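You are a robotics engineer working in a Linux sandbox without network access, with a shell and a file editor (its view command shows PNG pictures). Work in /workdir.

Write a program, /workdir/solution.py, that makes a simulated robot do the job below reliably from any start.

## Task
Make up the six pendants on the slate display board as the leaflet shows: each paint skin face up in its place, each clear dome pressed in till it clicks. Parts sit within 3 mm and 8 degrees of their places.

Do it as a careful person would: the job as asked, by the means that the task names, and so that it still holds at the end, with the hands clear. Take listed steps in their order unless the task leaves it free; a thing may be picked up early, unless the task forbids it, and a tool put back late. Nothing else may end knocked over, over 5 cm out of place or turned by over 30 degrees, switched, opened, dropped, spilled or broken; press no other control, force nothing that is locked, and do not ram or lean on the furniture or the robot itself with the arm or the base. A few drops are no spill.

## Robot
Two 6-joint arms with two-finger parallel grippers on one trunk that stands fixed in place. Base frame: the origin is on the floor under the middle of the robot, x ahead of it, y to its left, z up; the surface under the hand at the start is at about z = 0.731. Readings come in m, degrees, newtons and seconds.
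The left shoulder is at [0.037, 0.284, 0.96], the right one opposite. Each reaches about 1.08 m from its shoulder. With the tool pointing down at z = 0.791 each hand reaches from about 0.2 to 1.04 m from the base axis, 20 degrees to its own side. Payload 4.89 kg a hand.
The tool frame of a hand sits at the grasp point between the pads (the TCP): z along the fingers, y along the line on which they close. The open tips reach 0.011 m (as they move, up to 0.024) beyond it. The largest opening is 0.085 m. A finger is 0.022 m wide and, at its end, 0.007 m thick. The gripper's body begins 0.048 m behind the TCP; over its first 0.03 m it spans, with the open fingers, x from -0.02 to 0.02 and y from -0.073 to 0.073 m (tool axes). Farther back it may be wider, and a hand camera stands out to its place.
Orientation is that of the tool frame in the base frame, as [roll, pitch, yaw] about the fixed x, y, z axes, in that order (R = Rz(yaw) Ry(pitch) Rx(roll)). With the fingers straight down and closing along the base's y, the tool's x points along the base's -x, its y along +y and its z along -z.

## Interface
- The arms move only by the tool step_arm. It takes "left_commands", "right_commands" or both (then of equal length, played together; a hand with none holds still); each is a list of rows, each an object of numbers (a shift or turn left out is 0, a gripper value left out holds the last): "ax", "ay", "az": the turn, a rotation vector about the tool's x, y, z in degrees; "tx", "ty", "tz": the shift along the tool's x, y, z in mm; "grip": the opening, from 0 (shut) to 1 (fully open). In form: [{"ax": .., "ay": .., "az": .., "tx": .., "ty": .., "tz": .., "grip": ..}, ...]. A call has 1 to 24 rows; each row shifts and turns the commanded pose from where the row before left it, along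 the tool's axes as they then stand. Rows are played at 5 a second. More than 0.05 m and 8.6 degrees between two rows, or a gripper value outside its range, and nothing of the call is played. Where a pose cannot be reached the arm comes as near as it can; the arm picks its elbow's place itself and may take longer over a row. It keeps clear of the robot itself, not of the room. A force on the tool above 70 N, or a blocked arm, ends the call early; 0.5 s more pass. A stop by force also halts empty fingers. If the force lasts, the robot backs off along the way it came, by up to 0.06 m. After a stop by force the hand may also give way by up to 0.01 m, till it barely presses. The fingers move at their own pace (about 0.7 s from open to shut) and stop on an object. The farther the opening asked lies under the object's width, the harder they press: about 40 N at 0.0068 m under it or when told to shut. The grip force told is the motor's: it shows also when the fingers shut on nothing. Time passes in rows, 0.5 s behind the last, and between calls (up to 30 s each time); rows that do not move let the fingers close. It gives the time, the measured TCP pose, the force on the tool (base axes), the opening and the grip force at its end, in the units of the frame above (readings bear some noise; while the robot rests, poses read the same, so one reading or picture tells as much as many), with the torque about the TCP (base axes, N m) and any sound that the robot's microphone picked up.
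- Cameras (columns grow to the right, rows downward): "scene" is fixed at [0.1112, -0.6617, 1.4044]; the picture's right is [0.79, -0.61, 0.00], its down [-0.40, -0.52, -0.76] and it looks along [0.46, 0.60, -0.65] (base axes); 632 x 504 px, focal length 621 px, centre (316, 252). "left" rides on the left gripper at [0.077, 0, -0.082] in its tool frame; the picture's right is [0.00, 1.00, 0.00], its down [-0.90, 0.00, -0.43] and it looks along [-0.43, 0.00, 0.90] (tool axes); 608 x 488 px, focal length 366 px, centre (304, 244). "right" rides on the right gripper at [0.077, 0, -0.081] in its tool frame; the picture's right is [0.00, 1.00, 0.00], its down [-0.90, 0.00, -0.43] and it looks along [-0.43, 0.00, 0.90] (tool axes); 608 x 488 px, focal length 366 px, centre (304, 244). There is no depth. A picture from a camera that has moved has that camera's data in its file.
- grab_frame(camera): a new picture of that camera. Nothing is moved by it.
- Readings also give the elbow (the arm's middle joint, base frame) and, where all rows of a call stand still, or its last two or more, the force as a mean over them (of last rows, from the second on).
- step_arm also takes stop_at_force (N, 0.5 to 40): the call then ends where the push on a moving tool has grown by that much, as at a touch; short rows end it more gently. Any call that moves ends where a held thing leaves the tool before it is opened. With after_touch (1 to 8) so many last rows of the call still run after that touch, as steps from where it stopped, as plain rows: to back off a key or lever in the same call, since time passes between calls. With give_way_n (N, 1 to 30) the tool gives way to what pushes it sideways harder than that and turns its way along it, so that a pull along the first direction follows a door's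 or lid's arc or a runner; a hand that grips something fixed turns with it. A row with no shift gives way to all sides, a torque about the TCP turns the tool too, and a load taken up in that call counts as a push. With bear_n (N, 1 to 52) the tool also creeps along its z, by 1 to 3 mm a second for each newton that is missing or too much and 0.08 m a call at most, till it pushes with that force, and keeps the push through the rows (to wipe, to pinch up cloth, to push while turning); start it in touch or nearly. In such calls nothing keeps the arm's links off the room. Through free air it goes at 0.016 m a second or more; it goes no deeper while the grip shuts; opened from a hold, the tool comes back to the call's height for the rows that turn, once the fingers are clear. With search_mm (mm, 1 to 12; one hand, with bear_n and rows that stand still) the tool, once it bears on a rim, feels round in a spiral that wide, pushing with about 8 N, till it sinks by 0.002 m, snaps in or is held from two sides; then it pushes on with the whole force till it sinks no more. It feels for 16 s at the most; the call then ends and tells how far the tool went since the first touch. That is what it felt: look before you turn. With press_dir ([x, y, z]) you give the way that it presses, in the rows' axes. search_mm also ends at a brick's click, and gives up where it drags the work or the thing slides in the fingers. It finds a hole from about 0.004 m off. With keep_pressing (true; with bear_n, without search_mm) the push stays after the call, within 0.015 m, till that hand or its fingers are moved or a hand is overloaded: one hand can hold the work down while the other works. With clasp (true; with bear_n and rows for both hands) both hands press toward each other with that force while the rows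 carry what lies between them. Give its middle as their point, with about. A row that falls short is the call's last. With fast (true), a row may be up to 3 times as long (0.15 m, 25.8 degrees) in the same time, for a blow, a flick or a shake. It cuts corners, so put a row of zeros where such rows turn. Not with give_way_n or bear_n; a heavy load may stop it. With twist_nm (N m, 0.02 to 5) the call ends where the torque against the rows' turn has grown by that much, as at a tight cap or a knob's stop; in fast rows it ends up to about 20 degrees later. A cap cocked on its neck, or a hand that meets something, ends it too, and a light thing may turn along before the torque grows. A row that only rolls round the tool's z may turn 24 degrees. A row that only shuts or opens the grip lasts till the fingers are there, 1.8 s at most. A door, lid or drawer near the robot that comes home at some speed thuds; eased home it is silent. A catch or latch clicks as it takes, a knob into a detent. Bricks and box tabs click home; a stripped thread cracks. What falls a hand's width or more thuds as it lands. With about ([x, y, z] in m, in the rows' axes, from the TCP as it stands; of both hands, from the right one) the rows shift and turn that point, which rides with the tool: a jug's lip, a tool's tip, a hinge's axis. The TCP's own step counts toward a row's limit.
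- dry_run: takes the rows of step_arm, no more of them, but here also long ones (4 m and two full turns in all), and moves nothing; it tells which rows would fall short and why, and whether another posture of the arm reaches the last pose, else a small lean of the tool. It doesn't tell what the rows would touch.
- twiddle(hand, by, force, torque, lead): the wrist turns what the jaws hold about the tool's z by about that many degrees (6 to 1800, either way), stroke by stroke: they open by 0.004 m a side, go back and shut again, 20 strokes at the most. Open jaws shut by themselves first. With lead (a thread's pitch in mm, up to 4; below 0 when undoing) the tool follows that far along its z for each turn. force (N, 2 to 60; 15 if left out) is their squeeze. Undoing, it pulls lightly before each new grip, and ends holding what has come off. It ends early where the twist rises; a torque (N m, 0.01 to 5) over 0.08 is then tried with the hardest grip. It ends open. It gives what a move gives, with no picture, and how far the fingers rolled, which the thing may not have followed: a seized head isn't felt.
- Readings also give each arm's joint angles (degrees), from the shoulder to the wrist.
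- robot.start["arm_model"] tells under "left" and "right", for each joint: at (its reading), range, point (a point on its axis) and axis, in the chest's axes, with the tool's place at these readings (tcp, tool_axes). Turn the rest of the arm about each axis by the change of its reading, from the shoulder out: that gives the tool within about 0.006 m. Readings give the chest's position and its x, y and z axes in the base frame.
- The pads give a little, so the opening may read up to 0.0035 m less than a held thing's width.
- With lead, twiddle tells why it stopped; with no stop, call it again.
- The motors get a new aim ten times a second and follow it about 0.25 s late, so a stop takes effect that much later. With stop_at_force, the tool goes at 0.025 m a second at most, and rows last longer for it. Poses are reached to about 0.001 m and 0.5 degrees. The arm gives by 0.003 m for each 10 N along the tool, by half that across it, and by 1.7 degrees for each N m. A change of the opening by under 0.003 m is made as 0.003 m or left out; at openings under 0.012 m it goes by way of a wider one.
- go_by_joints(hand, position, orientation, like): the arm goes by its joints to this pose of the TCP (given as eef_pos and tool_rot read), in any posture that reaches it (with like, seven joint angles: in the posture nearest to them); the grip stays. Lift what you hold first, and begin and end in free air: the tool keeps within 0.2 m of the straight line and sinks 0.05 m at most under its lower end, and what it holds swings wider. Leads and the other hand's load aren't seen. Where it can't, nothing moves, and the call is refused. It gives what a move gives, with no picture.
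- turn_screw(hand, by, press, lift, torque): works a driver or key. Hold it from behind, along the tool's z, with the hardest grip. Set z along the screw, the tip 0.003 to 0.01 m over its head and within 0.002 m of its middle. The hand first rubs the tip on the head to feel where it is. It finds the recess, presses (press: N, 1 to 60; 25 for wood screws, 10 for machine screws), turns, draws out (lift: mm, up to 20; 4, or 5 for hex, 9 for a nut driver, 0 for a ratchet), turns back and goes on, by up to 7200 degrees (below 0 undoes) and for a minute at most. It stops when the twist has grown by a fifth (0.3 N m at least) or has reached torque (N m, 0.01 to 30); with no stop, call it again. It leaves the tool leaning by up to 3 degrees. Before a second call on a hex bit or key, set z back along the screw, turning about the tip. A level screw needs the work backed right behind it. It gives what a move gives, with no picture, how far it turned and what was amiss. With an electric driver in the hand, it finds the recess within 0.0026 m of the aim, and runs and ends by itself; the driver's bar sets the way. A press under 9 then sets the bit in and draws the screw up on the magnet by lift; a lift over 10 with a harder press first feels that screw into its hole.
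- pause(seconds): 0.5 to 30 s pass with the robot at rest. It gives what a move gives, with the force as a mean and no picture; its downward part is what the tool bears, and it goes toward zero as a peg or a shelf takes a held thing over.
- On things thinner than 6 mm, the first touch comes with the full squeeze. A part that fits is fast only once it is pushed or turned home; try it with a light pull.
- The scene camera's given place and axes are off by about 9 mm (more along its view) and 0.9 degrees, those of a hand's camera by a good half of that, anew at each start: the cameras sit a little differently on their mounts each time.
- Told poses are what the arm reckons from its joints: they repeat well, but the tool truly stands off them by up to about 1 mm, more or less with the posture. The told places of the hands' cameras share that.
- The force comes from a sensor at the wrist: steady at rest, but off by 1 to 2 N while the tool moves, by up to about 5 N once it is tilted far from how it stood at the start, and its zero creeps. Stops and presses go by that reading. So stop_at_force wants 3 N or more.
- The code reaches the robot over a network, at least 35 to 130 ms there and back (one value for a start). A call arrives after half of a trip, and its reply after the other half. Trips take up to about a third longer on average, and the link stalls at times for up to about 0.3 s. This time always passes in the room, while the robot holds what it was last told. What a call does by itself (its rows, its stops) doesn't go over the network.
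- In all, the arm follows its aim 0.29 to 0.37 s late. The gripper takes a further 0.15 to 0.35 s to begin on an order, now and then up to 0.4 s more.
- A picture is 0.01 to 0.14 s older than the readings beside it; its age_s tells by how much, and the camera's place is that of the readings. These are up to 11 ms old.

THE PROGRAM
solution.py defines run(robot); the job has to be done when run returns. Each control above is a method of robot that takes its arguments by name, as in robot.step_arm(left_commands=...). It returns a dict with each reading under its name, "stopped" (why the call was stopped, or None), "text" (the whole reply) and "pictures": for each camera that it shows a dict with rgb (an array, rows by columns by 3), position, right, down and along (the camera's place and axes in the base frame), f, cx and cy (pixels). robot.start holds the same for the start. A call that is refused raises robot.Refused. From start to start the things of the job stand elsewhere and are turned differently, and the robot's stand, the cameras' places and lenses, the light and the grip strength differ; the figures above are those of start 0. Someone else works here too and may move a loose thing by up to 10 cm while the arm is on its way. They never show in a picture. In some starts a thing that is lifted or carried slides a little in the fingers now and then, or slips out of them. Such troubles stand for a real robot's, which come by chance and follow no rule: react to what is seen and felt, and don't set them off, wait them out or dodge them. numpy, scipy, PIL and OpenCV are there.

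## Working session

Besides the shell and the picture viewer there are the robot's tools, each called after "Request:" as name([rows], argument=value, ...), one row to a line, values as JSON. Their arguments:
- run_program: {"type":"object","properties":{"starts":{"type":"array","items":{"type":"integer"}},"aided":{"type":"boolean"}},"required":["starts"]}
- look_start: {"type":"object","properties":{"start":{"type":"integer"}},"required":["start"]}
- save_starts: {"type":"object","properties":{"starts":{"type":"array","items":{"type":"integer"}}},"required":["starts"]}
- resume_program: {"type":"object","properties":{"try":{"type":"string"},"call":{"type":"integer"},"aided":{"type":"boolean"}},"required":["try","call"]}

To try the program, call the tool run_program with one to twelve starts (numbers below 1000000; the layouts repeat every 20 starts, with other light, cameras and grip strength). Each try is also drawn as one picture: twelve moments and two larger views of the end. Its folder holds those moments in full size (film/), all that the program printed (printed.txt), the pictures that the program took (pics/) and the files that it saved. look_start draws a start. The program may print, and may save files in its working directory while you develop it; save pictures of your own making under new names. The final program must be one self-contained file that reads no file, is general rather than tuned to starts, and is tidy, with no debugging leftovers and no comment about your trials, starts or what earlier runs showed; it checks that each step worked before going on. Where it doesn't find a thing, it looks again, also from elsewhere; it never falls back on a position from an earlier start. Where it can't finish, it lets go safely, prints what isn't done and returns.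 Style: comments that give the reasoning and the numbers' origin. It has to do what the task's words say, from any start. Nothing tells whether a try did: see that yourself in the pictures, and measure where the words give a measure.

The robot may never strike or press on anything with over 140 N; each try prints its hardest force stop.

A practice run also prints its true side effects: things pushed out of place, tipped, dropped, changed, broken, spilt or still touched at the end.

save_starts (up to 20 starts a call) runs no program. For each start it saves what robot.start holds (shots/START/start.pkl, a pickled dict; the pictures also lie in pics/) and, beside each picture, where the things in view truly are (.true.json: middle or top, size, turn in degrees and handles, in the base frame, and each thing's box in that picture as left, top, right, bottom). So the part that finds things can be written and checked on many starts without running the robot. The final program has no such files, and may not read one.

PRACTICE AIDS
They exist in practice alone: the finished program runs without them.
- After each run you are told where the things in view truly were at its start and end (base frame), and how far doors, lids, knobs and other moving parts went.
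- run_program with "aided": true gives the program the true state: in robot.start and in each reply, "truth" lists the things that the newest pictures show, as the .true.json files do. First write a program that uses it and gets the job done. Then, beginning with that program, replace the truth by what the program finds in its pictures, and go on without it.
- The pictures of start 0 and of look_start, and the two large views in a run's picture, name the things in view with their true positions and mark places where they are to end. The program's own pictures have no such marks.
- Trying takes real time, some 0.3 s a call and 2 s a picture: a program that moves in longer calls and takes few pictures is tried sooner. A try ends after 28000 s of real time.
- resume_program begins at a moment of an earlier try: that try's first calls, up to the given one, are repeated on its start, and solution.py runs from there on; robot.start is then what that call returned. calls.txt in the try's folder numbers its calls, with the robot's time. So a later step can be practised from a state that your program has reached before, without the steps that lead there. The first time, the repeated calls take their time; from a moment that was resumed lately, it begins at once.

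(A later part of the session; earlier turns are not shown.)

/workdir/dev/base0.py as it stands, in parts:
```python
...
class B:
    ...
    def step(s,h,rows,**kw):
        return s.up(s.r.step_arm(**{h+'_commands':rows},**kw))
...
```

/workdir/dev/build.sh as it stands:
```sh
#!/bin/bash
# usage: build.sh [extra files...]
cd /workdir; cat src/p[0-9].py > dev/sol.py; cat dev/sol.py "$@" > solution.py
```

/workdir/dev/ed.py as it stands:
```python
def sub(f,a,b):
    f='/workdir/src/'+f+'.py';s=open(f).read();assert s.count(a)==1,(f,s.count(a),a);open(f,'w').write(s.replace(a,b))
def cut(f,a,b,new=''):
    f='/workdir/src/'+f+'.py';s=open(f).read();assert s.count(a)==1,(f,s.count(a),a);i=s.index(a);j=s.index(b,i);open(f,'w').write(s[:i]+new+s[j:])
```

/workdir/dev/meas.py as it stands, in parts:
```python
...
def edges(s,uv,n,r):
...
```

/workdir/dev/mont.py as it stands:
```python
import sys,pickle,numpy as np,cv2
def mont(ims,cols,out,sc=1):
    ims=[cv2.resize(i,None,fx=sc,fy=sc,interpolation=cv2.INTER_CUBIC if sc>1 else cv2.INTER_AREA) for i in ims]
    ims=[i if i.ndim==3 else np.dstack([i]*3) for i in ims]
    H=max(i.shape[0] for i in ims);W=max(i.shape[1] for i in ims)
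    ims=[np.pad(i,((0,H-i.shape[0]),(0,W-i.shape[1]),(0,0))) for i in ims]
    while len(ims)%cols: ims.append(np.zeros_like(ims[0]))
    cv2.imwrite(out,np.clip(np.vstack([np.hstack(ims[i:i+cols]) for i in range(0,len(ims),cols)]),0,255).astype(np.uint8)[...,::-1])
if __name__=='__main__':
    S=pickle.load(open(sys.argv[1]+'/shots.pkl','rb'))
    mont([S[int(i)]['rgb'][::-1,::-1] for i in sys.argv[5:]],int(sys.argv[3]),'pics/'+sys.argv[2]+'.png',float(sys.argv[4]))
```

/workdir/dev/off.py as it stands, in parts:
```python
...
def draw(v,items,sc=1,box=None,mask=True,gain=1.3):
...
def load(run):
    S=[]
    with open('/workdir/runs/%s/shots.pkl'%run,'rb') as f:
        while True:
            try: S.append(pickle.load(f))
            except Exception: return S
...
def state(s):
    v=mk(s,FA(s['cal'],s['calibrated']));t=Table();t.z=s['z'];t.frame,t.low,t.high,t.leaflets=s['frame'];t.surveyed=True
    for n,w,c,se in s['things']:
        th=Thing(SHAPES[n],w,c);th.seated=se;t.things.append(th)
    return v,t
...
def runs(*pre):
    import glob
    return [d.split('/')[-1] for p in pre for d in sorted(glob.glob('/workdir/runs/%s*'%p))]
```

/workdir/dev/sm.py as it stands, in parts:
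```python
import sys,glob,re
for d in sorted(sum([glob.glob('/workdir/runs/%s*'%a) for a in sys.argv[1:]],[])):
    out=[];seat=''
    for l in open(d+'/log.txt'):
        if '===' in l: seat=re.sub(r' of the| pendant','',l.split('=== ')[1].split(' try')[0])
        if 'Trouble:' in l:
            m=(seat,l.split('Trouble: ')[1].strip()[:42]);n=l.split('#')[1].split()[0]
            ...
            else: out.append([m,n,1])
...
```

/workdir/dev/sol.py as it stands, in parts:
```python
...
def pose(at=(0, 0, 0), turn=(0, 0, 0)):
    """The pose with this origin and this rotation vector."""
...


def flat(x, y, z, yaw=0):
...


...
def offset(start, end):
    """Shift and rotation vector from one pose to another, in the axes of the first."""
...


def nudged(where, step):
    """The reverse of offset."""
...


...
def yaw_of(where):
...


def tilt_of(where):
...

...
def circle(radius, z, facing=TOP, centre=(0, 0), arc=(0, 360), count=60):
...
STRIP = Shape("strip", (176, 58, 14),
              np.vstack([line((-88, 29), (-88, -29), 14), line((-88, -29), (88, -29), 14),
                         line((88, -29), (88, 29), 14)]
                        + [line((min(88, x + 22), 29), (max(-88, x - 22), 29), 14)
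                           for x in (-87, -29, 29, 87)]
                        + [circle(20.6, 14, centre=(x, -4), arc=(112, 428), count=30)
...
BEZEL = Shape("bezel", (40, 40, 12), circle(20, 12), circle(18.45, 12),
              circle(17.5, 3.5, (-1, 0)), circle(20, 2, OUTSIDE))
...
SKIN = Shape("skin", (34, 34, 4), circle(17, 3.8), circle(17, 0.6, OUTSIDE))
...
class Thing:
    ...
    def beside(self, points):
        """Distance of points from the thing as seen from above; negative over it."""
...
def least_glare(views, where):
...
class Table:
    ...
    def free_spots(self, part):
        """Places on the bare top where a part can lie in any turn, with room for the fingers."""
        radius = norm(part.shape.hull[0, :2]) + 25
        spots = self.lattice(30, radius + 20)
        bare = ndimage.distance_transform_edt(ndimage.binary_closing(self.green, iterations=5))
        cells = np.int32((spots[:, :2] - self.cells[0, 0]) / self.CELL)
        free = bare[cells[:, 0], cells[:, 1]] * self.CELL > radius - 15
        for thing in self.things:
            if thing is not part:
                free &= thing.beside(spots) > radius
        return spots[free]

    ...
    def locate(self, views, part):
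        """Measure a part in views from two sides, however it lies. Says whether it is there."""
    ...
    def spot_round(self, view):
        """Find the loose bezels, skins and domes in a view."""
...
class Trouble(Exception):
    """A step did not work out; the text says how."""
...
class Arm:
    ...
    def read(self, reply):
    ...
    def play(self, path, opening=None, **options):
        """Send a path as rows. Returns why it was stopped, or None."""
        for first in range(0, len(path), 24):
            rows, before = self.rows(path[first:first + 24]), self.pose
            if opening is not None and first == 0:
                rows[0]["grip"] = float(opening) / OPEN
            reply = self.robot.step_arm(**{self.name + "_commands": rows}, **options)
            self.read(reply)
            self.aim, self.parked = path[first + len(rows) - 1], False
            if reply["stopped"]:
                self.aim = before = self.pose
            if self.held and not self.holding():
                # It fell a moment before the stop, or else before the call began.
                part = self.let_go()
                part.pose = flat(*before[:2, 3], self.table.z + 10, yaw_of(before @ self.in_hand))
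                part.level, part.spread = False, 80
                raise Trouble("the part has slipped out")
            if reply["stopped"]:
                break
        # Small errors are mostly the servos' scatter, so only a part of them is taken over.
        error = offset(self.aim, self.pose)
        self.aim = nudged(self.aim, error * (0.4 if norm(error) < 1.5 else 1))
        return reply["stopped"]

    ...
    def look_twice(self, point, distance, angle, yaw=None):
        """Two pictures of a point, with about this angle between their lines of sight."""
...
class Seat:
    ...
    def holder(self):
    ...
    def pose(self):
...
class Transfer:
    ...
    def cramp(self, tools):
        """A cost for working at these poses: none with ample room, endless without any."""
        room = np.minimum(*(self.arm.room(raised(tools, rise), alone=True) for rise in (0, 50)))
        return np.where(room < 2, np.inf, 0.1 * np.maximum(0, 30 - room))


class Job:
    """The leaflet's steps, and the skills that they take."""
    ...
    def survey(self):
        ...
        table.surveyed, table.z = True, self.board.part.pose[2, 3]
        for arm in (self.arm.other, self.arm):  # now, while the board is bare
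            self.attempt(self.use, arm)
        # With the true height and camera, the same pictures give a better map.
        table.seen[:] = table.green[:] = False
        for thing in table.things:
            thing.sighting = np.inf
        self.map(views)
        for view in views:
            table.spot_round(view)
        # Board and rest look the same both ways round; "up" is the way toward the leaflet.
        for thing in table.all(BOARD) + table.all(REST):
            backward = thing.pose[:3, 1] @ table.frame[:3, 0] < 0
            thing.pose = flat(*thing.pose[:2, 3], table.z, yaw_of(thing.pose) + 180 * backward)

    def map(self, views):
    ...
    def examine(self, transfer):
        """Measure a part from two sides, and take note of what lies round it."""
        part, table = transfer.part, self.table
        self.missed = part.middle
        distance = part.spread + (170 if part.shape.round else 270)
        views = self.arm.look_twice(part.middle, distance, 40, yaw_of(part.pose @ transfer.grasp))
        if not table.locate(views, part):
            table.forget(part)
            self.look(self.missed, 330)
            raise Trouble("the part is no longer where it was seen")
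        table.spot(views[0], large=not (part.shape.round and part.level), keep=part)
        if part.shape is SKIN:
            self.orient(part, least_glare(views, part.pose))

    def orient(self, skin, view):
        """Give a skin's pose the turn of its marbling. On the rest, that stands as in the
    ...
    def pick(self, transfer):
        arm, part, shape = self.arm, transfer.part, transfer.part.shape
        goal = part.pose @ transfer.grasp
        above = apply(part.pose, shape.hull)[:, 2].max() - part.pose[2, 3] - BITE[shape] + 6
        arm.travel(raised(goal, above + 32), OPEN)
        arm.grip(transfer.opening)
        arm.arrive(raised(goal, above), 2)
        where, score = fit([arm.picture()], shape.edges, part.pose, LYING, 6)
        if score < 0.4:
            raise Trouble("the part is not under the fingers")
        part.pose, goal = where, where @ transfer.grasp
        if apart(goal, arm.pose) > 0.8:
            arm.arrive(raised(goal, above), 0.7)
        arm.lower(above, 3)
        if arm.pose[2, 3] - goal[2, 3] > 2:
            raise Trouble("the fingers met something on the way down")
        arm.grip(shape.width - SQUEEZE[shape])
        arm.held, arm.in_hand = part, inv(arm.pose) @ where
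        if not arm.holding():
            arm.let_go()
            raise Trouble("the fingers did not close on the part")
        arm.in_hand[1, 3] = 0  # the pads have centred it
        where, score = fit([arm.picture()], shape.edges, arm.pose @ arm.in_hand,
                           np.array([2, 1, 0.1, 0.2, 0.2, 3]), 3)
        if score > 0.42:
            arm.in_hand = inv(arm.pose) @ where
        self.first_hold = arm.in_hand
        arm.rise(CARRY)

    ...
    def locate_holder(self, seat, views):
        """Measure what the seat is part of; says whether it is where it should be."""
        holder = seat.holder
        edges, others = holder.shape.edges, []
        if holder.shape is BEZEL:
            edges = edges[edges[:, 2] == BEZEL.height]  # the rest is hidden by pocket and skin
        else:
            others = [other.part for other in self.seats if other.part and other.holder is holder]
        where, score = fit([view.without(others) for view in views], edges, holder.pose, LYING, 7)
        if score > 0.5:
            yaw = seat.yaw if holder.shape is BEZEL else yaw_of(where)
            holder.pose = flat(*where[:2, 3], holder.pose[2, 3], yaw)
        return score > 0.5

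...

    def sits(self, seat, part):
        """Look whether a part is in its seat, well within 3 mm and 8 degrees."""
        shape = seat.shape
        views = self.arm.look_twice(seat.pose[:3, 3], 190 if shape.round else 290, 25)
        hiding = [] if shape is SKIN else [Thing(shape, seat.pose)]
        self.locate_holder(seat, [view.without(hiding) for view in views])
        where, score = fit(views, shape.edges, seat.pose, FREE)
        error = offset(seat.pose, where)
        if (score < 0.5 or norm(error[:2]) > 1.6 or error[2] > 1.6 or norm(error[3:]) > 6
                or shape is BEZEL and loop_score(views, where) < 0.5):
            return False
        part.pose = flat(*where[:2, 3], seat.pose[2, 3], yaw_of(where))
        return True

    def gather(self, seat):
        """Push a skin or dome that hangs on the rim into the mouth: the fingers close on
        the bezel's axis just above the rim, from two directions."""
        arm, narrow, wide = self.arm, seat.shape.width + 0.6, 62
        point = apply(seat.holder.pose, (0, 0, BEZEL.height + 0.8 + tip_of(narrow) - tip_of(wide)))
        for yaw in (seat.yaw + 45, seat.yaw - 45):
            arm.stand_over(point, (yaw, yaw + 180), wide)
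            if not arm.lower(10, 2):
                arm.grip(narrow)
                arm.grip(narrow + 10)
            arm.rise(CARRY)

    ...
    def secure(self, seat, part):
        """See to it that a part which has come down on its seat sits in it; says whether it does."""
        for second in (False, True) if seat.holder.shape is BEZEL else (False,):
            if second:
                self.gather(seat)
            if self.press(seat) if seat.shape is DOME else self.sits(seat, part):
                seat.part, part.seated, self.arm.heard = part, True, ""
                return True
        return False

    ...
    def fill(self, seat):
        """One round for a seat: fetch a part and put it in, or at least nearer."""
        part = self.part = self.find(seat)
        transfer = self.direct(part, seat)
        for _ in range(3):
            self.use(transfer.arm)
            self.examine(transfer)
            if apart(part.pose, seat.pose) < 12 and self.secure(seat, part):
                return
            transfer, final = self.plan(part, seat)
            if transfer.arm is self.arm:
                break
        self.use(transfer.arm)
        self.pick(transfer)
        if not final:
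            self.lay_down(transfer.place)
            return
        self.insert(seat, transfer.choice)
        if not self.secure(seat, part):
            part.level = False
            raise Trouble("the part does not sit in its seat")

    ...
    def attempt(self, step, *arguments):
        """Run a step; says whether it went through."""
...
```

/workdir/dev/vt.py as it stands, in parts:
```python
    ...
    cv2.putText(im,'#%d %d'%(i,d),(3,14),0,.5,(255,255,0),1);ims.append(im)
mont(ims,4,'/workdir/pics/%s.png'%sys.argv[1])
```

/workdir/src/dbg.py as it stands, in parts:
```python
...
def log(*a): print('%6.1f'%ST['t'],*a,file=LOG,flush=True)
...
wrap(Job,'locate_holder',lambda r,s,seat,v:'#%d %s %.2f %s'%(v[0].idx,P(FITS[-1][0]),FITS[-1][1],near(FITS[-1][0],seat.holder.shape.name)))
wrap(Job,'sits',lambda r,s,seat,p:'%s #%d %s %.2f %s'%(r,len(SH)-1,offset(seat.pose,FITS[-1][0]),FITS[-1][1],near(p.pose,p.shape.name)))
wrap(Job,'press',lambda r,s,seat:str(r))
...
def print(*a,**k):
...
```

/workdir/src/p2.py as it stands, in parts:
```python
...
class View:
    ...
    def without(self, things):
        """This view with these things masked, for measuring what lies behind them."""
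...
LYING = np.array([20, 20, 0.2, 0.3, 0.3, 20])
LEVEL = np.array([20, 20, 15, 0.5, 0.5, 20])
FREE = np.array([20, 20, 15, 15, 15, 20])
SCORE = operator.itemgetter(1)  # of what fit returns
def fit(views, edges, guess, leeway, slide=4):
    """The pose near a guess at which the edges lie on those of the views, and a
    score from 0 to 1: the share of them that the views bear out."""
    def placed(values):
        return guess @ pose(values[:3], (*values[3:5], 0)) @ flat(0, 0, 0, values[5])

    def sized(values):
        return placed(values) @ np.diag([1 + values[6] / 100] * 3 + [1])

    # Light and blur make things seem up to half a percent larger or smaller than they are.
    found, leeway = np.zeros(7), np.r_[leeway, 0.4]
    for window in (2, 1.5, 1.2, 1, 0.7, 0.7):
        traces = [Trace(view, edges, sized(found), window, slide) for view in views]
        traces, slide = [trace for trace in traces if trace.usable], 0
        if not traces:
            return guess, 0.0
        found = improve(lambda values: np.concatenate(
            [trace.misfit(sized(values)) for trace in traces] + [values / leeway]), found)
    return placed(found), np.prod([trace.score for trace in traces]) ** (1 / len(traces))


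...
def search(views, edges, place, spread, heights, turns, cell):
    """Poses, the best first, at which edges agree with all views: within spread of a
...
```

View /workdir/pics/m.png

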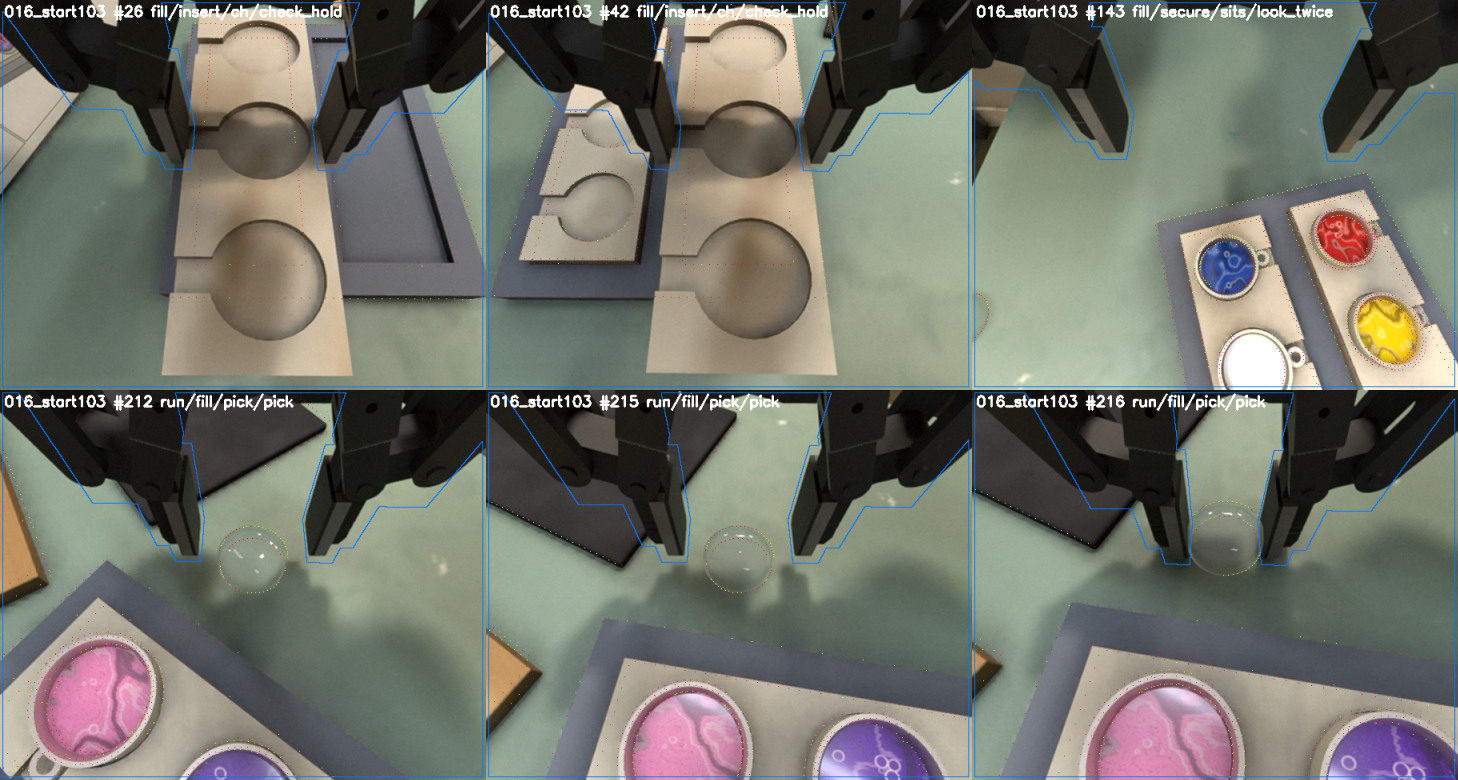

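```bash
cd /workdir/dev && cat > e7.py <<'EOF'
from ed import *
sub('p2','''    found, leeway = np.zeros(7), np.r_[leeway, 0.4]
''','''    found, leeway = np.zeros(7), np.r_[leeway, 0.4]
    if callable(edges) or np.allclose(np.sum(edges[:, :3] * edges[:, 3:6], axis=1), 0):
        leeway[5] = 0.01  # rings show no turn
''')
sub('p3','''        cells = np.int32((spots[:, :2] - self.cells[0, 0]) / self.CELL)
        free = bare[cells[:, 0], cells[:, 1]] * self.CELL > radius - 15
''','''        cells = (spots[:, :2] - self.cells[0, 0]) / self.CELL
        free = ndimage.map_coordinates(bare, cells.T, order=0) * self.CELL > radius - 15
''')
sub('p5','0.1 * np.maximum(0, 30 - room)','0.4 * np.maximum(0, 30 - room)')
sub('p5','''        if score < 0.4:
            raise Trouble("the part is not under''','''        if score < 0.33:
            raise Trouble("the part is not under''')
sub('p5','''        where, score = fit([view.without(others) for view in views], edges, holder.pose, LYING, 7)
''','''        views = [view.without(others) for view in views]
        where, score = max((fit(views, edges, holder.pose, LYING, slide) for slide in (0, 7)), key=SCORE)
''')
sub('p5','''        for view in views:
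            table.spot_round(view)
''','''        for view in views:
            table.spot_round(view)
        self.attempt(self.look, self.board.part.middle, 300)
''')
EOF
python e7.py; ./build.sh; cat > t34.py <<'EOF'
from off import *
import re
for r in runs('016'):
    S=load(r);L=open('/workdir/runs/%s/log.txt'%r).read().split('\n');cur=''
    for a,l in zip(L,L[1:]):
        if '===' in l: cur=l
        if ' sits ' in l and 'skin' in cur:
            j=int(re.search(r'#(\d+)',l)[1]);V=[state(S[k])[0] for k in (j-1,j)];x,y,z=map(float,re.search(r'\((\S+) (\S+) (\S+)',a).groups())
            seat=flat(x,y,S[j]['z']+26.5);o=''
            for e,lw in ((circle(17,3.8,(-1,.1)),LEVEL),(circle(17,3.8),LEVEL),(circle(17,3.8,(-1,.1)),FREE)):
                w,s=fit(V,e,seat,lw,3);o+='%s t%.0f %.2f | '%(offset(seat,w)[:3],tilt_of(w),s)
            print(r[-3:],j,o)
EOF
python t34.py
```

```text
103 107 [ 0.22 -0.66 -0.66] t1 0.68 | [ 0.15 -0.44 -2.58] t2 0.61 | [ 0.11 -0.46 -1.81] t8 0.70 | 
103 119 [ 0.76 -0.34 -1.17] t1 0.61 | [ 0.46 -0.58 -0.23] t2 0.65 | [ 0.47 -0.35 -1.16] t7 0.69 | 
103 131 [ 0.93 -0.16 -1.25] t1 0.63 | [ 0.89 -0.17 -1.74] t1 0.63 | [ 0.73 -0.14 -1.5 ] t4 0.67 | 
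103 143 [ 0.97 -0.23 -1.17] t2 0.69 | [ 1.03 -0.23 -1.23] t2 0.67 | [ 0.79 -0.18 -1.07] t6 0.74 | 
103 145 [ 0.5  -0.26 -1.68] t1 0.58 | [ 0.39 -0.19 -2.17] t0 0.63 | [ 0.23 -0.32  1.  ] t12 0.67 | 
103 149 [ 0.59 -0.65 -2.13] t2 0.65 | [ 0.64 -0.74 -1.93] t2 0.61 | [ 0.49 -0.45 -1.85] t8 0.70 | 
103 151 [ 0.27  0.03 -2.27] t1 0.69 | [ 0.77 -0.18 -1.26] t2 0.63 | [ 0.36 -0.02 -1.88] t7 0.76 | 
103 155 [ 1.   -0.13 -0.31] t2 0.67 | [ 1.02 -0.1  -0.44] t1 0.65 | [ 0.63 -0.09 -0.41] t8 0.72 | 
103 157 [ 0.93 -0.44 -0.57] t1 0.64 | [ 1.   -0.44 -0.67] t1 0.64 | [ 0.56 -0.21 -0.59] t8 0.71 | 
103 161 [ 0.82 -0.15 -1.6 ] t2 0.64 | [ 0.84 -0.13 -1.73] t2 0.62 | [ 0.55 -0.12 -1.53] t8 0.68 | 
103 163 [ 0.66 -0.44 -2.1 ] t2 0.57 | [ 0.73 -0.5  -2.6 ] t1 0.59 | [ 0.24 -0.39  0.54] t12 0.66 | 
103 167 [ 0.93 -0.15 -1.42] t2 0.66 | [ 0.94 -0.12 -1.6 ] t1 0.65 | [ 0.63 -0.1  -1.22] t9 0.69 | 
103 169 [ 0.83 -0.3  -1.33] t2 0.69 | [ 0.94 -0.38 -1.33] t2 0.67 | [ 0.55 -0.15 -1.29] t9 0.75 | 
103 173 [ 0.89 -0.15 -1.35] t2 0.64 | [ 0.83 -0.07 -1.77] t1 0.61 | [ 0.51 -0.08 -1.08] t10 0.69 | 
103 175 [ 0.39 -0.3  -2.4 ] t1 0.61 | [ 0.35 -0.25 -2.77] t1 0.68 | [ 0.22 -0.26 -0.31] t10 0.72 | 
103 182 [-0.22 -0.44  0.22] t1 0.70 | [-0.23 -0.46  0.42] t2 0.73 | [-0.2  -0.4   0.73] t5 0.72 | 
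103 189 [ 0.06  0.05 -0.24] t0 0.85 | [ 0.09 -0.28 -1.91] t2 0.69 | [ 0.08  0.04 -0.26] t1 0.85 | 
118 88 [0.13 0.25 0.26] t1 0.75 | [ 0.15  0.05 -0.95] t3 0.70 | [ 0.08  0.32 -1.28] t10 0.79 | 
118 90 [ 0.19  0.25 -1.7 ] t2 0.64 | [ 0.18  0.02 -3.16] t0 0.68 | [ 0.13  0.25 -1.13] t6 0.69 | 
118 97 [ 0.46 -0.19 -0.29] t2 0.66 | [ 0.34 -0.04 -2.24] t1 0.68 | [ 0.35 -0.24  0.05] t7 0.69 | 
118 99 [ 0.27 -0.18 -1.29] t1 0.72 | [ 0.27 -0.27 -1.71] t2 0.74 | [ 0.26 -0.23 -1.4 ] t4 0.76 | 
118 106 [ 0.22 -0.1  -0.99] t1 0.61 | [ 0.19 -0.26 -1.5 ] t2 0.67 | [ 0.22 -0.11 -1.09] t5 0.69 | 
118 113 [-0.76 -0.09 -1.85] t2 0.65 | [-0.77 -0.12 -1.58] t1 0.69 | [-0.71 -0.14 -1.52] t4 0.68 | 
118 120 [-0.48 -0.21 -1.39] t1 0.76 | [-0.52 -0.24 -1.45] t2 0.78 | [-0.45 -0.21 -1.7 ] t2 0.77 | 
118 127 [0.06 0.12 0.07] t0 0.87 | [0.07 0.12 0.25] t0 0.87 | [0.06 0.1  0.07] t1 0.87 | 
```

```bash
cd /workdir/dev && cat > e8.py <<'EOF'
from ed import *
cut('p5','    def sits(self, seat, part):','    def gather(','''    def sits(self, seat, part):
        """Look whether a part is in its seat, well within 3 mm and 8 degrees."""
        views = self.arm.look_twice(seat.pose[:3, 3], 190 if part.shape.round else 290, 35)
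        if not self.table.locate(views, part):
            return False
        self.locate_holder(seat, [view.without([] if part.shape is SKIN else [part]) for view in views])
        error = offset(seat.pose @ pose(part.shape.middle), part.pose @ pose(part.shape.middle))
        if part.shape is SKIN:
            self.orient(part, least_glare(views, part.pose))
            error[3:] = 0  # the shiny wall blurs its tilt, but so low down it must lie flat
        return norm(error[:2]) < 1.8 and error[2] < 1.8 and norm(error[3:]) < 6

''')
sub('p5','''                seat.part, part.seated, self.arm.heard = part, True, ""
''','''                x, y = (part.pose if seat.shape in (STRIP, BEZEL) else seat.pose)[:2, 3]
                part.pose = flat(x, y, seat.pose[2, 3], yaw_of(part.pose))
                seat.part, part.seated, self.arm.heard = part, True, ""
''')
sub('dbg',"offset(seat.pose,FITS[-1][0]),FITS[-1][1],near","offset(seat.pose,p.pose),0,near")
EOF
python e8.py; cat > ../src/x_drop.py <<'EOF'

import random
_init=Job.__init__
def init(self,robot):
    _init(self,robot);step=robot.step_arm;rnd=random.Random(int(1e5*robot.start['left_eef_pos'][0])+int(robot.start['pictures']['left']['rgb'].sum()));left={}
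    class R:
        def __getattr__(s,n): return getattr(robot,n)
        def step_arm(s,**k):
            arm=self.arm;key=arm.name+'_commands'
            if arm.held and list(k)==[key] and len(k[key])>2:
                p=arm.aim;rows=k[key]
                for i,r in enumerate(rows):
                    p=nudged(p,np.array([r[a] for a in('tx','ty','tz','ax','ay','az')]))
                    d=np.hypot(r['tx'],r['ty']);over=self.board.part.beside(p[None,:3,3])[0]<10
                    if d>8 and rnd.random()<(DROP if over else DROP/4) and left.get(id(arm.held),0)<1:
                        left[id(arm.held)]=left.get(id(arm.held),0)+1
                        rows=rows[:i+3];rows[i]['grip']=(arm.held.shape.width+7)/85
                        log('INJECT',arm.held.shape.name)
                        rep=step(**{key:rows+[{'tx':0}]*2});rep['stopped']='injected';return rep
            return step(**k)
    self.arm.robot=self.arm.other.robot=R()
Job.__init__=init
DROP=0.12
EOF
./build.sh src/dbg.py src/x_drop.py; python -c "import sol"
```

```text
(no output)
```

Request:
run_program(starts=[108,109,114,116,117,119], aided=true)

```text
start 108: the program ran to its end; ended at 2991 s after 1553 calls; force stops 0; side effects: none; picture: runs/017_start108/film.png
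truly, at the start (base frame, m): slate display board middle [0.674, 0.149, 0.744], turned -89.0 degrees; display strip middle [0.52, 0.212, 0.742], turned -86.0 degrees; display strip middle [0.732, 0.388, 0.742], turned 82.0 degrees; pendant bezel middle [0.524, 0.372, 0.74], turned 140.0 degrees; red paint skin disc middle [0.751, -0.05, 0.756], turned -86.0 degrees; pendant bezel middle [0.519, 0.588, 0.74], turned -71.0 degrees; yellow paint skin disc middle [0.761, -0.173, 0.756], turned -86.0 degrees; pendant bezel middle [0.542, 0.496, 0.74], turned 33.0 degrees; green paint skin disc middle [0.69, -0.055, 0.756], turned -86.0 degrees; pendant bezel middle [0.429, 0.353, 0.74], turned 153.0 degrees; blue paint skin disc middle [0.699, -0.178, 0.756], turned -86.0 degrees; pendant bezel middle [0.626, 0.342, 0.74], turned -30.0 degrees; purple paint skin disc middle [0.694, -0.116, 0.756], turned -86.0 degrees; pendant bezel middle [0.417, 0.506, 0.74], turned -66.0 degrees; pink paint skin disc middle [0.756, -0.112, 0.756], turned -86.0 degrees; clear dome middle [0.582, -0.077, 0.748], turned -89.0 degrees
truly, at the end (base frame, m): slate display board middle [0.674, 0.149, 0.744], turned -89.0 degrees; display strip middle [0.634, 0.148, 0.755], turned -89.0 degrees; display strip middle [0.714, 0.15, 0.755], turned -89.0 degrees; pendant bezel middle [0.716, 0.15, 0.763], turned -89.0 degrees; red paint skin disc middle [0.711, 0.208, 0.763], turned -92.0 degrees; pendant bezel middle [0.637, 0.091, 0.763], turned -89.0 degrees; yellow paint skin disc middle [0.711, 0.15, 0.763], turned -88.0 degrees; pendant bezel middle [0.636, 0.207, 0.763], turned -89.0 degrees; green paint skin disc middle [0.711, 0.093, 0.763], turned -93.0 degrees; pendant bezel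 middle [0.716, 0.092, 0.763], turned -90.0 degrees; blue paint skin disc middle [0.631, 0.206, 0.763], turned -88.0 degrees; pendant bezel middle [0.716, 0.208, 0.763], turned -88.0 degrees; purple paint skin disc middle [0.63, 0.148, 0.763], turned -88.0 degrees; pendant bezel middle [0.636, 0.148, 0.763], turned -89.0 degrees; pink paint skin disc middle [0.632, 0.091, 0.763], turned -89.0 degrees; clear dome middle [0.711, 0.15, 0.772], turned -88.0 degrees
Not done: dome of the green pendant, dome of the pink pendant

start 109: the program ran to its end; ended at 4306 s after 2056 calls; force stops 0; side effects: none; picture: runs/017_start109/film.png
truly, at the start (base frame, m): slate display board middle [0.621, 0.132, 0.745], turned -88.0 degrees; display strip middle [0.373, 0.147, 0.743], turned 99.0 degrees; display strip middle [0.622, 0.425, 0.743], turned -23.0 degrees; pendant bezel middle [0.392, 0.49, 0.741], turned 108.0 degrees; red paint skin disc middle [0.721, -0.03, 0.757], turned -80.0 degrees; pendant bezel middle [0.401, 0.417, 0.741], turned 78.0 degrees; yellow paint skin disc middle [0.742, -0.152, 0.757], turned -80.0 degrees; pendant bezel middle [0.43, 0.343, 0.741], turned 57.0 degrees; green paint skin disc middle [0.66, -0.04, 0.757], turned -80.0 degrees; pendant bezel middle [0.502, 0.557, 0.741], turned -176.0 degrees; blue paint skin disc middle [0.681, -0.162, 0.757], turned -80.0 degrees; pendant bezel middle [0.43, 0.568, 0.741], turned 97.0 degrees; purple paint skin disc middle [0.67, -0.101, 0.757], turned -80.0 degrees; pendant bezel middle [0.517, 0.286, 0.741], turned 9.0 degrees; pink paint skin disc middle [0.732, -0.091, 0.757], turned -80.0 degrees; clear dome middle [0.494, 0.038, 0.743], turned 110.0 degrees
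truly, at the end (base frame, m): slate display board middle [0.621, 0.132, 0.745], turned -88.0 degrees; display strip middle [0.662, 0.132, 0.756], turned -88.0 degrees; display strip middle [0.581, 0.13, 0.756], turned -88.0 degrees; pendant bezel middle [0.664, 0.074, 0.764], turned -89.0 degrees; red paint skin disc middle [0.656, 0.19, 0.764], turned -89.0 degrees; pendant bezel middle [0.582, 0.13, 0.764], turned -88.0 degrees; yellow paint skin disc middle [0.658, 0.131, 0.764], turned -84.0 degrees; pendant bezel middle [0.663, 0.132, 0.764], turned -87.0 degrees; green paint skin disc middle [0.659, 0.074, 0.764], turned -88.0 degrees; pendant bezel middle [0.579, 0.188, 0.764], turned -89.0 degrees; blue paint skin disc middle [0.575, 0.189, 0.764], turned -92.0 degrees; pendant bezel middle [0.584, 0.073, 0.764], turned -87.0 degrees; purple paint skin disc middle [0.577, 0.131, 0.764], turned -84.0 degrees; pendant bezel middle [0.661, 0.19, 0.764], turned -88.0 degrees; pink paint skin disc middle [0.578, 0.072, 0.764], turned -88.0 degrees; clear dome middle [0.656, 0.19, 0.773], turned 111.0 degrees
Not done: dome of the blue pendant, dome of the purple pendant, dome of the pink pendant

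start 114: the program ran to its end; ended at 2902 s after 1508 calls; force stops 0; side effects: none; picture: runs/017_start114/film.png
truly, at the start (base frame, m): slate display board middle [0.747, 0.19, 0.748], turned -108.0 degrees; display strip middle [0.582, 0.257, 0.746], turned -96.0 degrees; display strip middle [1.018, 0.445, 0.746], turned 158.0 degrees; pendant bezel middle [0.858, 0.595, 0.745], turned -126.0 degrees; red paint skin disc middle [0.809, -0.009, 0.76], turned -110.0 degrees; pendant bezel middle [0.854, 0.522, 0.745], turned 61.0 degrees; yellow paint skin disc middle [0.766, -0.125, 0.76], turned -110.0 degrees; pendant bezel middle [0.754, 0.385, 0.745], turned -113.0 degrees; green paint skin disc middle [0.751, 0.013, 0.76], turned -110.0 degrees; pendant bezel middle [0.912, 0.371, 0.745], turned -151.0 degrees; blue paint skin disc middle [0.708, -0.104, 0.76], turned -110.0 degrees; pendant bezel middle [0.664, 0.399, 0.745], turned -160.0 degrees; purple paint skin disc middle [0.729, -0.045, 0.76], turned -110.0 degrees; pendant bezel middle [0.748, 0.515, 0.745], turned 99.0 degrees; pink paint skin disc middle [0.787, -0.067, 0.76], turned -110.0 degrees; clear dome middle [0.56, 0.017, 0.753], turned 61.0 degrees
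truly, at the end (base frame, m): slate display board middle [0.747, 0.19, 0.748], turned -108.0 degrees; display strip middle [0.785, 0.177, 0.759], turned -109.0 degrees; display strip middle [0.709, 0.202, 0.759], turned -108.0 degrees; pendant bezel middle [0.691, 0.146, 0.768], turned -108.0 degrees; red paint skin disc middle [0.799, 0.233, 0.767], turned -105.0 degrees; pendant bezel middle [0.709, 0.201, 0.768], turned -108.0 degrees; yellow paint skin disc middle [0.786, 0.049, 0.746], turned -128.0 degrees; pendant bezel middle [0.804, 0.231, 0.768], turned -108.0 degrees; green paint skin disc middle [0.753, 0.041, 0.751], turned -124.0 degrees; pendant bezel middle [0.786, 0.177, 0.768], turned -108.0 degrees; blue paint skin disc middle [0.722, 0.258, 0.767], turned -108.0 degrees; pendant bezel middle [0.768, 0.122, 0.768], turned -109.0 degrees; purple paint skin disc middle [0.704, 0.203, 0.767], turned -105.0 degrees; pendant bezel middle [0.727, 0.257, 0.768], turned -109.0 degrees; pink paint skin disc middle [0.687, 0.148, 0.767], turned -106.0 degrees; clear dome middle [0.686, 0.148, 0.777], turned 74.0 degrees
Not done: yellow skin, green skin, dome of the red pendant, dome of the yellow pendant, dome of the green pendant, dome of the blue pendant, dome of the purple pendant

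start 116: the program ran to its end; ended at 3098 s after 1712 calls; force stops 0; side effects: none; picture: runs/017_start116/film.png
truly, at the start (base frame, m): slate display board middle [0.75, 0.182, 0.75], turned -107.0 degrees; display strip middle [0.605, 0.36, 0.748], turned 53.0 degrees; display strip middle [0.977, 0.483, 0.748], turned 7.0 degrees; pendant bezel middle [0.64, 0.573, 0.747], turned -10.0 degrees; red paint skin disc middle [0.806, -0.036, 0.762], turned -106.0 degrees; pendant bezel middle [0.765, 0.468, 0.747], turned 26.0 degrees; yellow paint skin disc middle [0.772, -0.155, 0.762], turned -106.0 degrees; pendant bezel middle [0.789, 0.55, 0.747], turned -29.0 degrees; green paint skin disc middle [0.746, -0.019, 0.762], turned -106.0 degrees; pendant bezel middle [0.662, 0.655, 0.747], turned -53.0 degrees; blue paint skin disc middle [0.712, -0.139, 0.762], turned -106.0 degrees; pendant bezel middle [0.63, 0.503, 0.747], turned 175.0 degrees; purple paint skin disc middle [0.729, -0.079, 0.762], turned -106.0 degrees; pendant bezel middle [0.838, 0.334, 0.747], turned 152.0 degrees; pink paint skin disc middle [0.789, -0.096, 0.762], turned -106.0 degrees; clear dome middle [0.611, 0.217, 0.749], turned -26.0 degrees
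truly, at the end (base frame, m): slate display board middle [0.75, 0.182, 0.75], turned -107.0 degrees; display strip middle [0.713, 0.194, 0.761], turned -107.0 degrees; display strip middle [0.789, 0.171, 0.761], turned -107.0 degrees; pendant bezel middle [0.714, 0.194, 0.77], turned -108.0 degrees; red paint skin disc middle [0.802, 0.226, 0.769], turned -103.0 degrees; pendant bezel middle [0.79, 0.171, 0.77], turned -108.0 degrees; yellow paint skin disc middle [0.785, 0.172, 0.769], turned -106.0 degrees; pendant bezel middle [0.73, 0.249, 0.77], turned -106.0 degrees; green paint skin disc middle [0.768, 0.117, 0.769], turned 41.0 degrees; pendant bezel middle [0.696, 0.138, 0.77], turned -107.0 degrees; blue paint skin disc middle [0.764, -0.063, 0.753], turned -101.0 degrees; pendant bezel middle [0.773, 0.115, 0.77], turned -109.0 degrees; purple paint skin disc middle [0.709, 0.196, 0.769], turned -112.0 degrees; pendant bezel middle [0.807, 0.225, 0.77], turned -108.0 degrees; pink paint skin disc middle [0.692, 0.14, 0.769], turned -106.0 degrees; clear dome middle [0.709, 0.196, 0.779], turned -42.0 degrees
Not done: blue skin, dome of the red pendant, dome of the yellow pendant, dome of the blue pendant

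start 117: the program ran to its end; ended at 3527 s after 1650 calls; force stops 0; side effects: none; picture: runs/017_start117/film.png
truly, at the start (base frame, m): slate display board middle [0.534, 0.226, 0.749], turned -87.0 degrees; display strip middle [0.364, 0.238, 0.747], turned -87.0 degrees; display strip middle [0.721, 0.539, 0.747], turned -150.0 degrees; pendant bezel middle [0.519, 0.615, 0.746], turned -131.0 degrees; red paint skin disc middle [0.619, -0.013, 0.761], turned -87.0 degrees; pendant bezel middle [0.336, 0.588, 0.746], turned -51.0 degrees; yellow paint skin disc middle [0.626, -0.137, 0.761], turned -87.0 degrees; pendant bezel middle [0.317, 0.403, 0.746], turned 75.0 degrees; green paint skin disc middle [0.557, -0.017, 0.761], turned -87.0 degrees; pendant bezel middle [0.501, 0.452, 0.746], turned -61.0 degrees; blue paint skin disc middle [0.564, -0.141, 0.761], turned -87.0 degrees; pendant bezel middle [0.411, 0.404, 0.746], turned -90.0 degrees; purple paint skin disc middle [0.561, -0.079, 0.761], turned -87.0 degrees; pendant bezel middle [0.601, 0.412, 0.746], turned -91.0 degrees; pink paint skin disc middle [0.623, -0.075, 0.761], turned -87.0 degrees; clear dome middle [0.377, -0.029, 0.754], turned 97.0 degrees
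truly, at the end (base frame, m): slate display board middle [0.534, 0.226, 0.749], turned -87.0 degrees; display strip middle [0.575, 0.227, 0.76], turned -87.0 degrees; display strip middle [0.494, 0.223, 0.76], turned -87.0 degrees; pendant bezel middle [0.58, 0.17, 0.769], turned -85.0 degrees; red paint skin disc middle [0.568, 0.286, 0.768], turned -89.0 degrees; pendant bezel middle [0.492, 0.281, 0.769], turned -87.0 degrees; yellow paint skin disc middle [0.571, 0.227, 0.768], turned -85.0 degrees; pendant bezel middle [0.509, 0.342, 0.757], turned 1.0 degrees; green paint skin disc middle [0.575, 0.169, 0.768], turned -82.0 degrees; pendant bezel middle [0.562, 0.353, 0.746], turned -112.0 degrees; blue paint skin disc middle [0.487, 0.281, 0.768], turned -89.0 degrees; pendant bezel middle [0.576, 0.227, 0.769], turned -87.0 degrees; purple paint skin disc middle [0.561, -0.079, 0.761], turned -87.0 degrees; pendant bezel middle [0.573, 0.286, 0.769], turned -86.0 degrees; pink paint skin disc middle [0.623, -0.075, 0.761], turned -87.0 degrees; clear dome middle [0.377, -0.029, 0.754], turned 97.0 degrees
Not done: bezel of the purple pendant, bezel of the pink pendant, purple skin, pink skin, dome of the yellow pendant, dome of the purple pendant, dome of the pink pendant

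start 119: the program ran to its end; ended at 3109 s after 1503 calls; force stops 0; side effects: none; picture: runs/017_start119/film.png
truly, at the start (base frame, m): slate display board middle [0.515, 0.029, 0.738], turned -88.0 degrees; display strip middle [0.326, 0.025, 0.736], turned -100.0 degrees; display strip middle [0.585, 0.39, 0.736], turned 76.0 degrees; pendant bezel middle [0.453, 0.438, 0.735], turned 97.0 degrees; red paint skin disc middle [0.541, -0.147, 0.75], turned -89.0 degrees; pendant bezel middle [0.341, 0.272, 0.735], turned -27.0 degrees; yellow paint skin disc middle [0.544, -0.271, 0.75], turned -89.0 degrees; pendant bezel middle [0.448, 0.197, 0.735], turned 72.0 degrees; green paint skin disc middle [0.479, -0.149, 0.75], turned -89.0 degrees; pendant bezel middle [0.235, 0.135, 0.735], turned 123.0 degrees; blue paint skin disc middle [0.482, -0.273, 0.75], turned -89.0 degrees; pendant bezel middle [0.376, 0.361, 0.735], turned -137.0 degrees; purple paint skin disc middle [0.481, -0.211, 0.75], turned -89.0 degrees; pendant bezel middle [0.525, 0.226, 0.735], turned -150.0 degrees; pink paint skin disc middle [0.543, -0.209, 0.75], turned -89.0 degrees; clear dome middle [0.625, -0.293, 0.737], turned -60.0 degrees
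truly, at the end (base frame, m): slate display board middle [0.515, 0.029, 0.738], turned -88.0 degrees; display strip middle [0.556, 0.031, 0.749], turned -88.0 degrees; display strip middle [0.476, 0.028, 0.749], turned -88.0 degrees; pendant bezel middle [0.479, -0.029, 0.758], turned -91.0 degrees; red paint skin disc middle [0.549, 0.089, 0.757], turned -85.0 degrees; pendant bezel middle [0.475, 0.087, 0.758], turned -90.0 degrees; yellow paint skin disc middle [0.553, 0.032, 0.757], turned -89.0 degrees; pendant bezel middle [0.555, 0.089, 0.758], turned -88.0 degrees; green paint skin disc middle [0.542, -0.078, 0.745], turned -89.0 degrees; pendant bezel middle [0.558, -0.028, 0.758], turned -88.0 degrees; blue paint skin disc middle [0.469, 0.087, 0.757], turned -88.0 degrees; pendant bezel middle [0.477, 0.029, 0.758], turned -91.0 degrees; purple paint skin disc middle [0.471, 0.029, 0.757], turned -94.0 degrees; pendant bezel middle [0.558, 0.031, 0.758], turned -88.0 degrees; pink paint skin disc middle [0.474, -0.029, 0.757], turned -88.0 degrees; clear dome middle [0.553, 0.031, 0.767], turned -62.0 degrees
Not done: green skin, dome of the green pendant
```

```bash
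cd /workdir/dev; python sm.py 017 | sed 's/is no longer where it was seen/GONE/g; s/neither hand can get at part/NOGRIP/g; s/has slipped out/SLIP/g; s/does not sit in its seat/NOSIT/g; s/no such was found/NOTFOUND/g'; grep -c INJECT ../runs/017*/log.txt
```

```text
017_start108 2990.5 END real 3099 cpu 727 pics 461
   upper strip: #27 SLIP x2;
   bezel red: #56 is not under fingers; #59 GONE;
   bezel yellow: #70 SLIP;
   bezel green: #81 SLIP;
   bezel blue: #97 SLIP;
   bezel pink: #122 SLIP;
   red skin: #139 SLIP;
   green skin: #166 SLIP;
   pink skin: #191 SLIP;
   dome red: #202 SLIP;
   dome green: #216 SLIP; #236 NOSIT; #239 GONE; #249 something lies on seat; #255 SLIP; #258 GONE;
   dome blue: #262 SLIP;
   dome purple: #271 SLIP; #371 NOTFOUND x2;
017_start109 4305.9 END real 4535 cpu 1462 pics 758
   upper strip: #27 SLIP;
   lower strip: #38 SLIP;
   bezel red: #56 SLIP;
   bezel yellow: #67 SLIP;
   bezel green: #78 SLIP; #81 GONE; #86 SLIP;
   bezel blue: #92 SLIP;
   bezel purple: #103 SLIP;
   red skin: #188 SLIP; #191 GONE; #195 SLIP;
   yellow skin: #206 SLIP;
   green skin: #218 SLIP;
   purple skin: #231 SLIP;
   pink skin: #248 SLIP;
   dome red: #254 SLIP;
   dome yellow: #268 SLIP;
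   dome green: #282 SLIP;
   dome blue: #291 SLIP; #294 GONE; #303 SLIP; #308 NOSIT; #311 GONE; #315 SLIP; #318 GONE; #323 something lies on seat; #329 SLIP;
   dome purple: #332 GONE; #430 NOTFOUND x3; #660 arm fell short of its goal; #758 NOTFOUND;
017_start114 2902.1 END real 2896 cpu 654 pics 447
   upper strip: #27 SLIP x2;
   lower strip: #59 NOSIT; #65 SLIP;
   bezel green: #90 SLIP;
   bezel purple: #108 SLIP;
   bezel pink: #119 SLIP; #124 fingers met something on way down;
   yellow skin: #147 SLIP; #149 NOGRIP x9;
   green skin: #169 fingers met something on way down x3; #175 arm fell short of its goal; #180 fingers met something on way down x6;
   blue skin: #199 SLIP;
   purple skin: #276 SLIP;
   dome red: #294 SLIP;
   dome purple: #393 SLIP;
   dome pink: #442 SLIP;
017_start116 3098.2 END real 2839 cpu 404 pics 435
   : #15 views of skin rest do not agree;
   : #30 views of strip do not agree x2;
   upper strip: #51 SLIP; #59 GONE; #66 NOSIT;
   lower strip: #77 NOSIT x2; #89 GONE; #98 NOSIT x2; #118 SLIP x2;
   bezel red: #138 SLIP;
   bezel purple: #170 SLIP;
   yellow skin: #205 SLIP;
   green skin: #225 fingers met something on way down x2;
   blue skin: #238 fingers met something on way down x10;
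   purple skin: #274 SLIP;
   pink skin: #285 SLIP;
   dome red: #306 SLIP; #309 GONE;
   dome yellow: #358 SLIP;
   dome green: #407 SLIP;
   dome purple: #416 SLIP;
   dome pink: #425 SLIP;
017_start117 3527.3 END real 3777 cpu 981 pics 541
   lower strip: #34 SLIP;
   bezel yellow: #52 SLIP; #55 GONE;
   bezel green: #66 SLIP; #69 GONE;
   bezel blue: #81 SLIP; #172 NOTFOUND x4;
   red skin: #422 SLIP;
   dome red: #458 GONE; #461 fingers did not close on part; #464 is not under fingers; #467 fingers met something on way down; #471 SLIP;
   dome yellow: #480 SLIP; #483 is not under fingers x2; #491 SLIP; #506 NOSIT x2;
   dome blue: #531 SLIP;
017_start119 3108.8 END real 3205 cpu 798 pics 485
   upper strip: #27 SLIP;
   lower strip: #38 SLIP x2; #58 NOSIT;
   bezel red: #76 SLIP;
   bezel yellow: #87 SLIP;
   bezel purple: #113 SLIP;
   bezel pink: #128 SLIP; #132 rows must be a list of 1 to 24 entries;
   red skin: #145 SLIP;
   yellow skin: #166 SLIP;
   green skin: #194 SLIP; #197 is not under fingers; #301 NOTFOUND x2;
   blue skin: #409 SLIP; #412 fingers did not close on part;
   pink skin: #435 SLIP;
   dome red: #451 SLIP;
   dome yellow: #461 SLIP;
   dome purple: #475 SLIP;
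../runs/017_start108/log.txt:14
../runs/017_start109/log.txt:19
../runs/017_start114/log.txt:10
../runs/017_start116/log.txt:9
../runs/017_start117/log.txt:9
../runs/017_start119/log.txt:14
```

```bash
cd /workdir/dev && cat > vc.py <<'EOF'
from off import *
# usage: vc.py out cols half scale run:idx,... : crops round the aim point (13 deg above the middle), no overlay but loose things
ims=[];h=int(sys.argv[3]);sc=float(sys.argv[4])
for a in sys.argv[5:]:
    r,ii=a.split(':');S=load(runs(r[:3]+'_start'+r[3:])[0])
    for i in ii.split(','):
        s=S[int(i)];v,t=state(s);cy=160 if 'look' in s['why'] or 'sweep' in s['why'] else 290
        im=draw(v,[(th.shape.edges,th.pose) for th in t.things if not th.seated and th.shape.round],sc,gain=1.25,mask=False)
        im=np.ascontiguousarray(im[int(max(0,cy-h)*sc):int((cy+h)*sc),int((304-h)*sc):int((304+h)*sc)][::-1,::-1])
        cv2.putText(im,'%s #%s'%(r[3:],i),(5,18),0,.55,(255,255,255),2);ims.append(im)
    del S
mont(ims,int(sys.argv[2]),'/workdir/pics/%s.png'%sys.argv[1],1)
EOF
python vc.py m 5 130 1.2 017108:217,236,237,256,257 017109:79,104,189,292,309,316,330 017114:148,166,295 017116:307,235 017117:53,67 017119:195
```

```text
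(no output)
```

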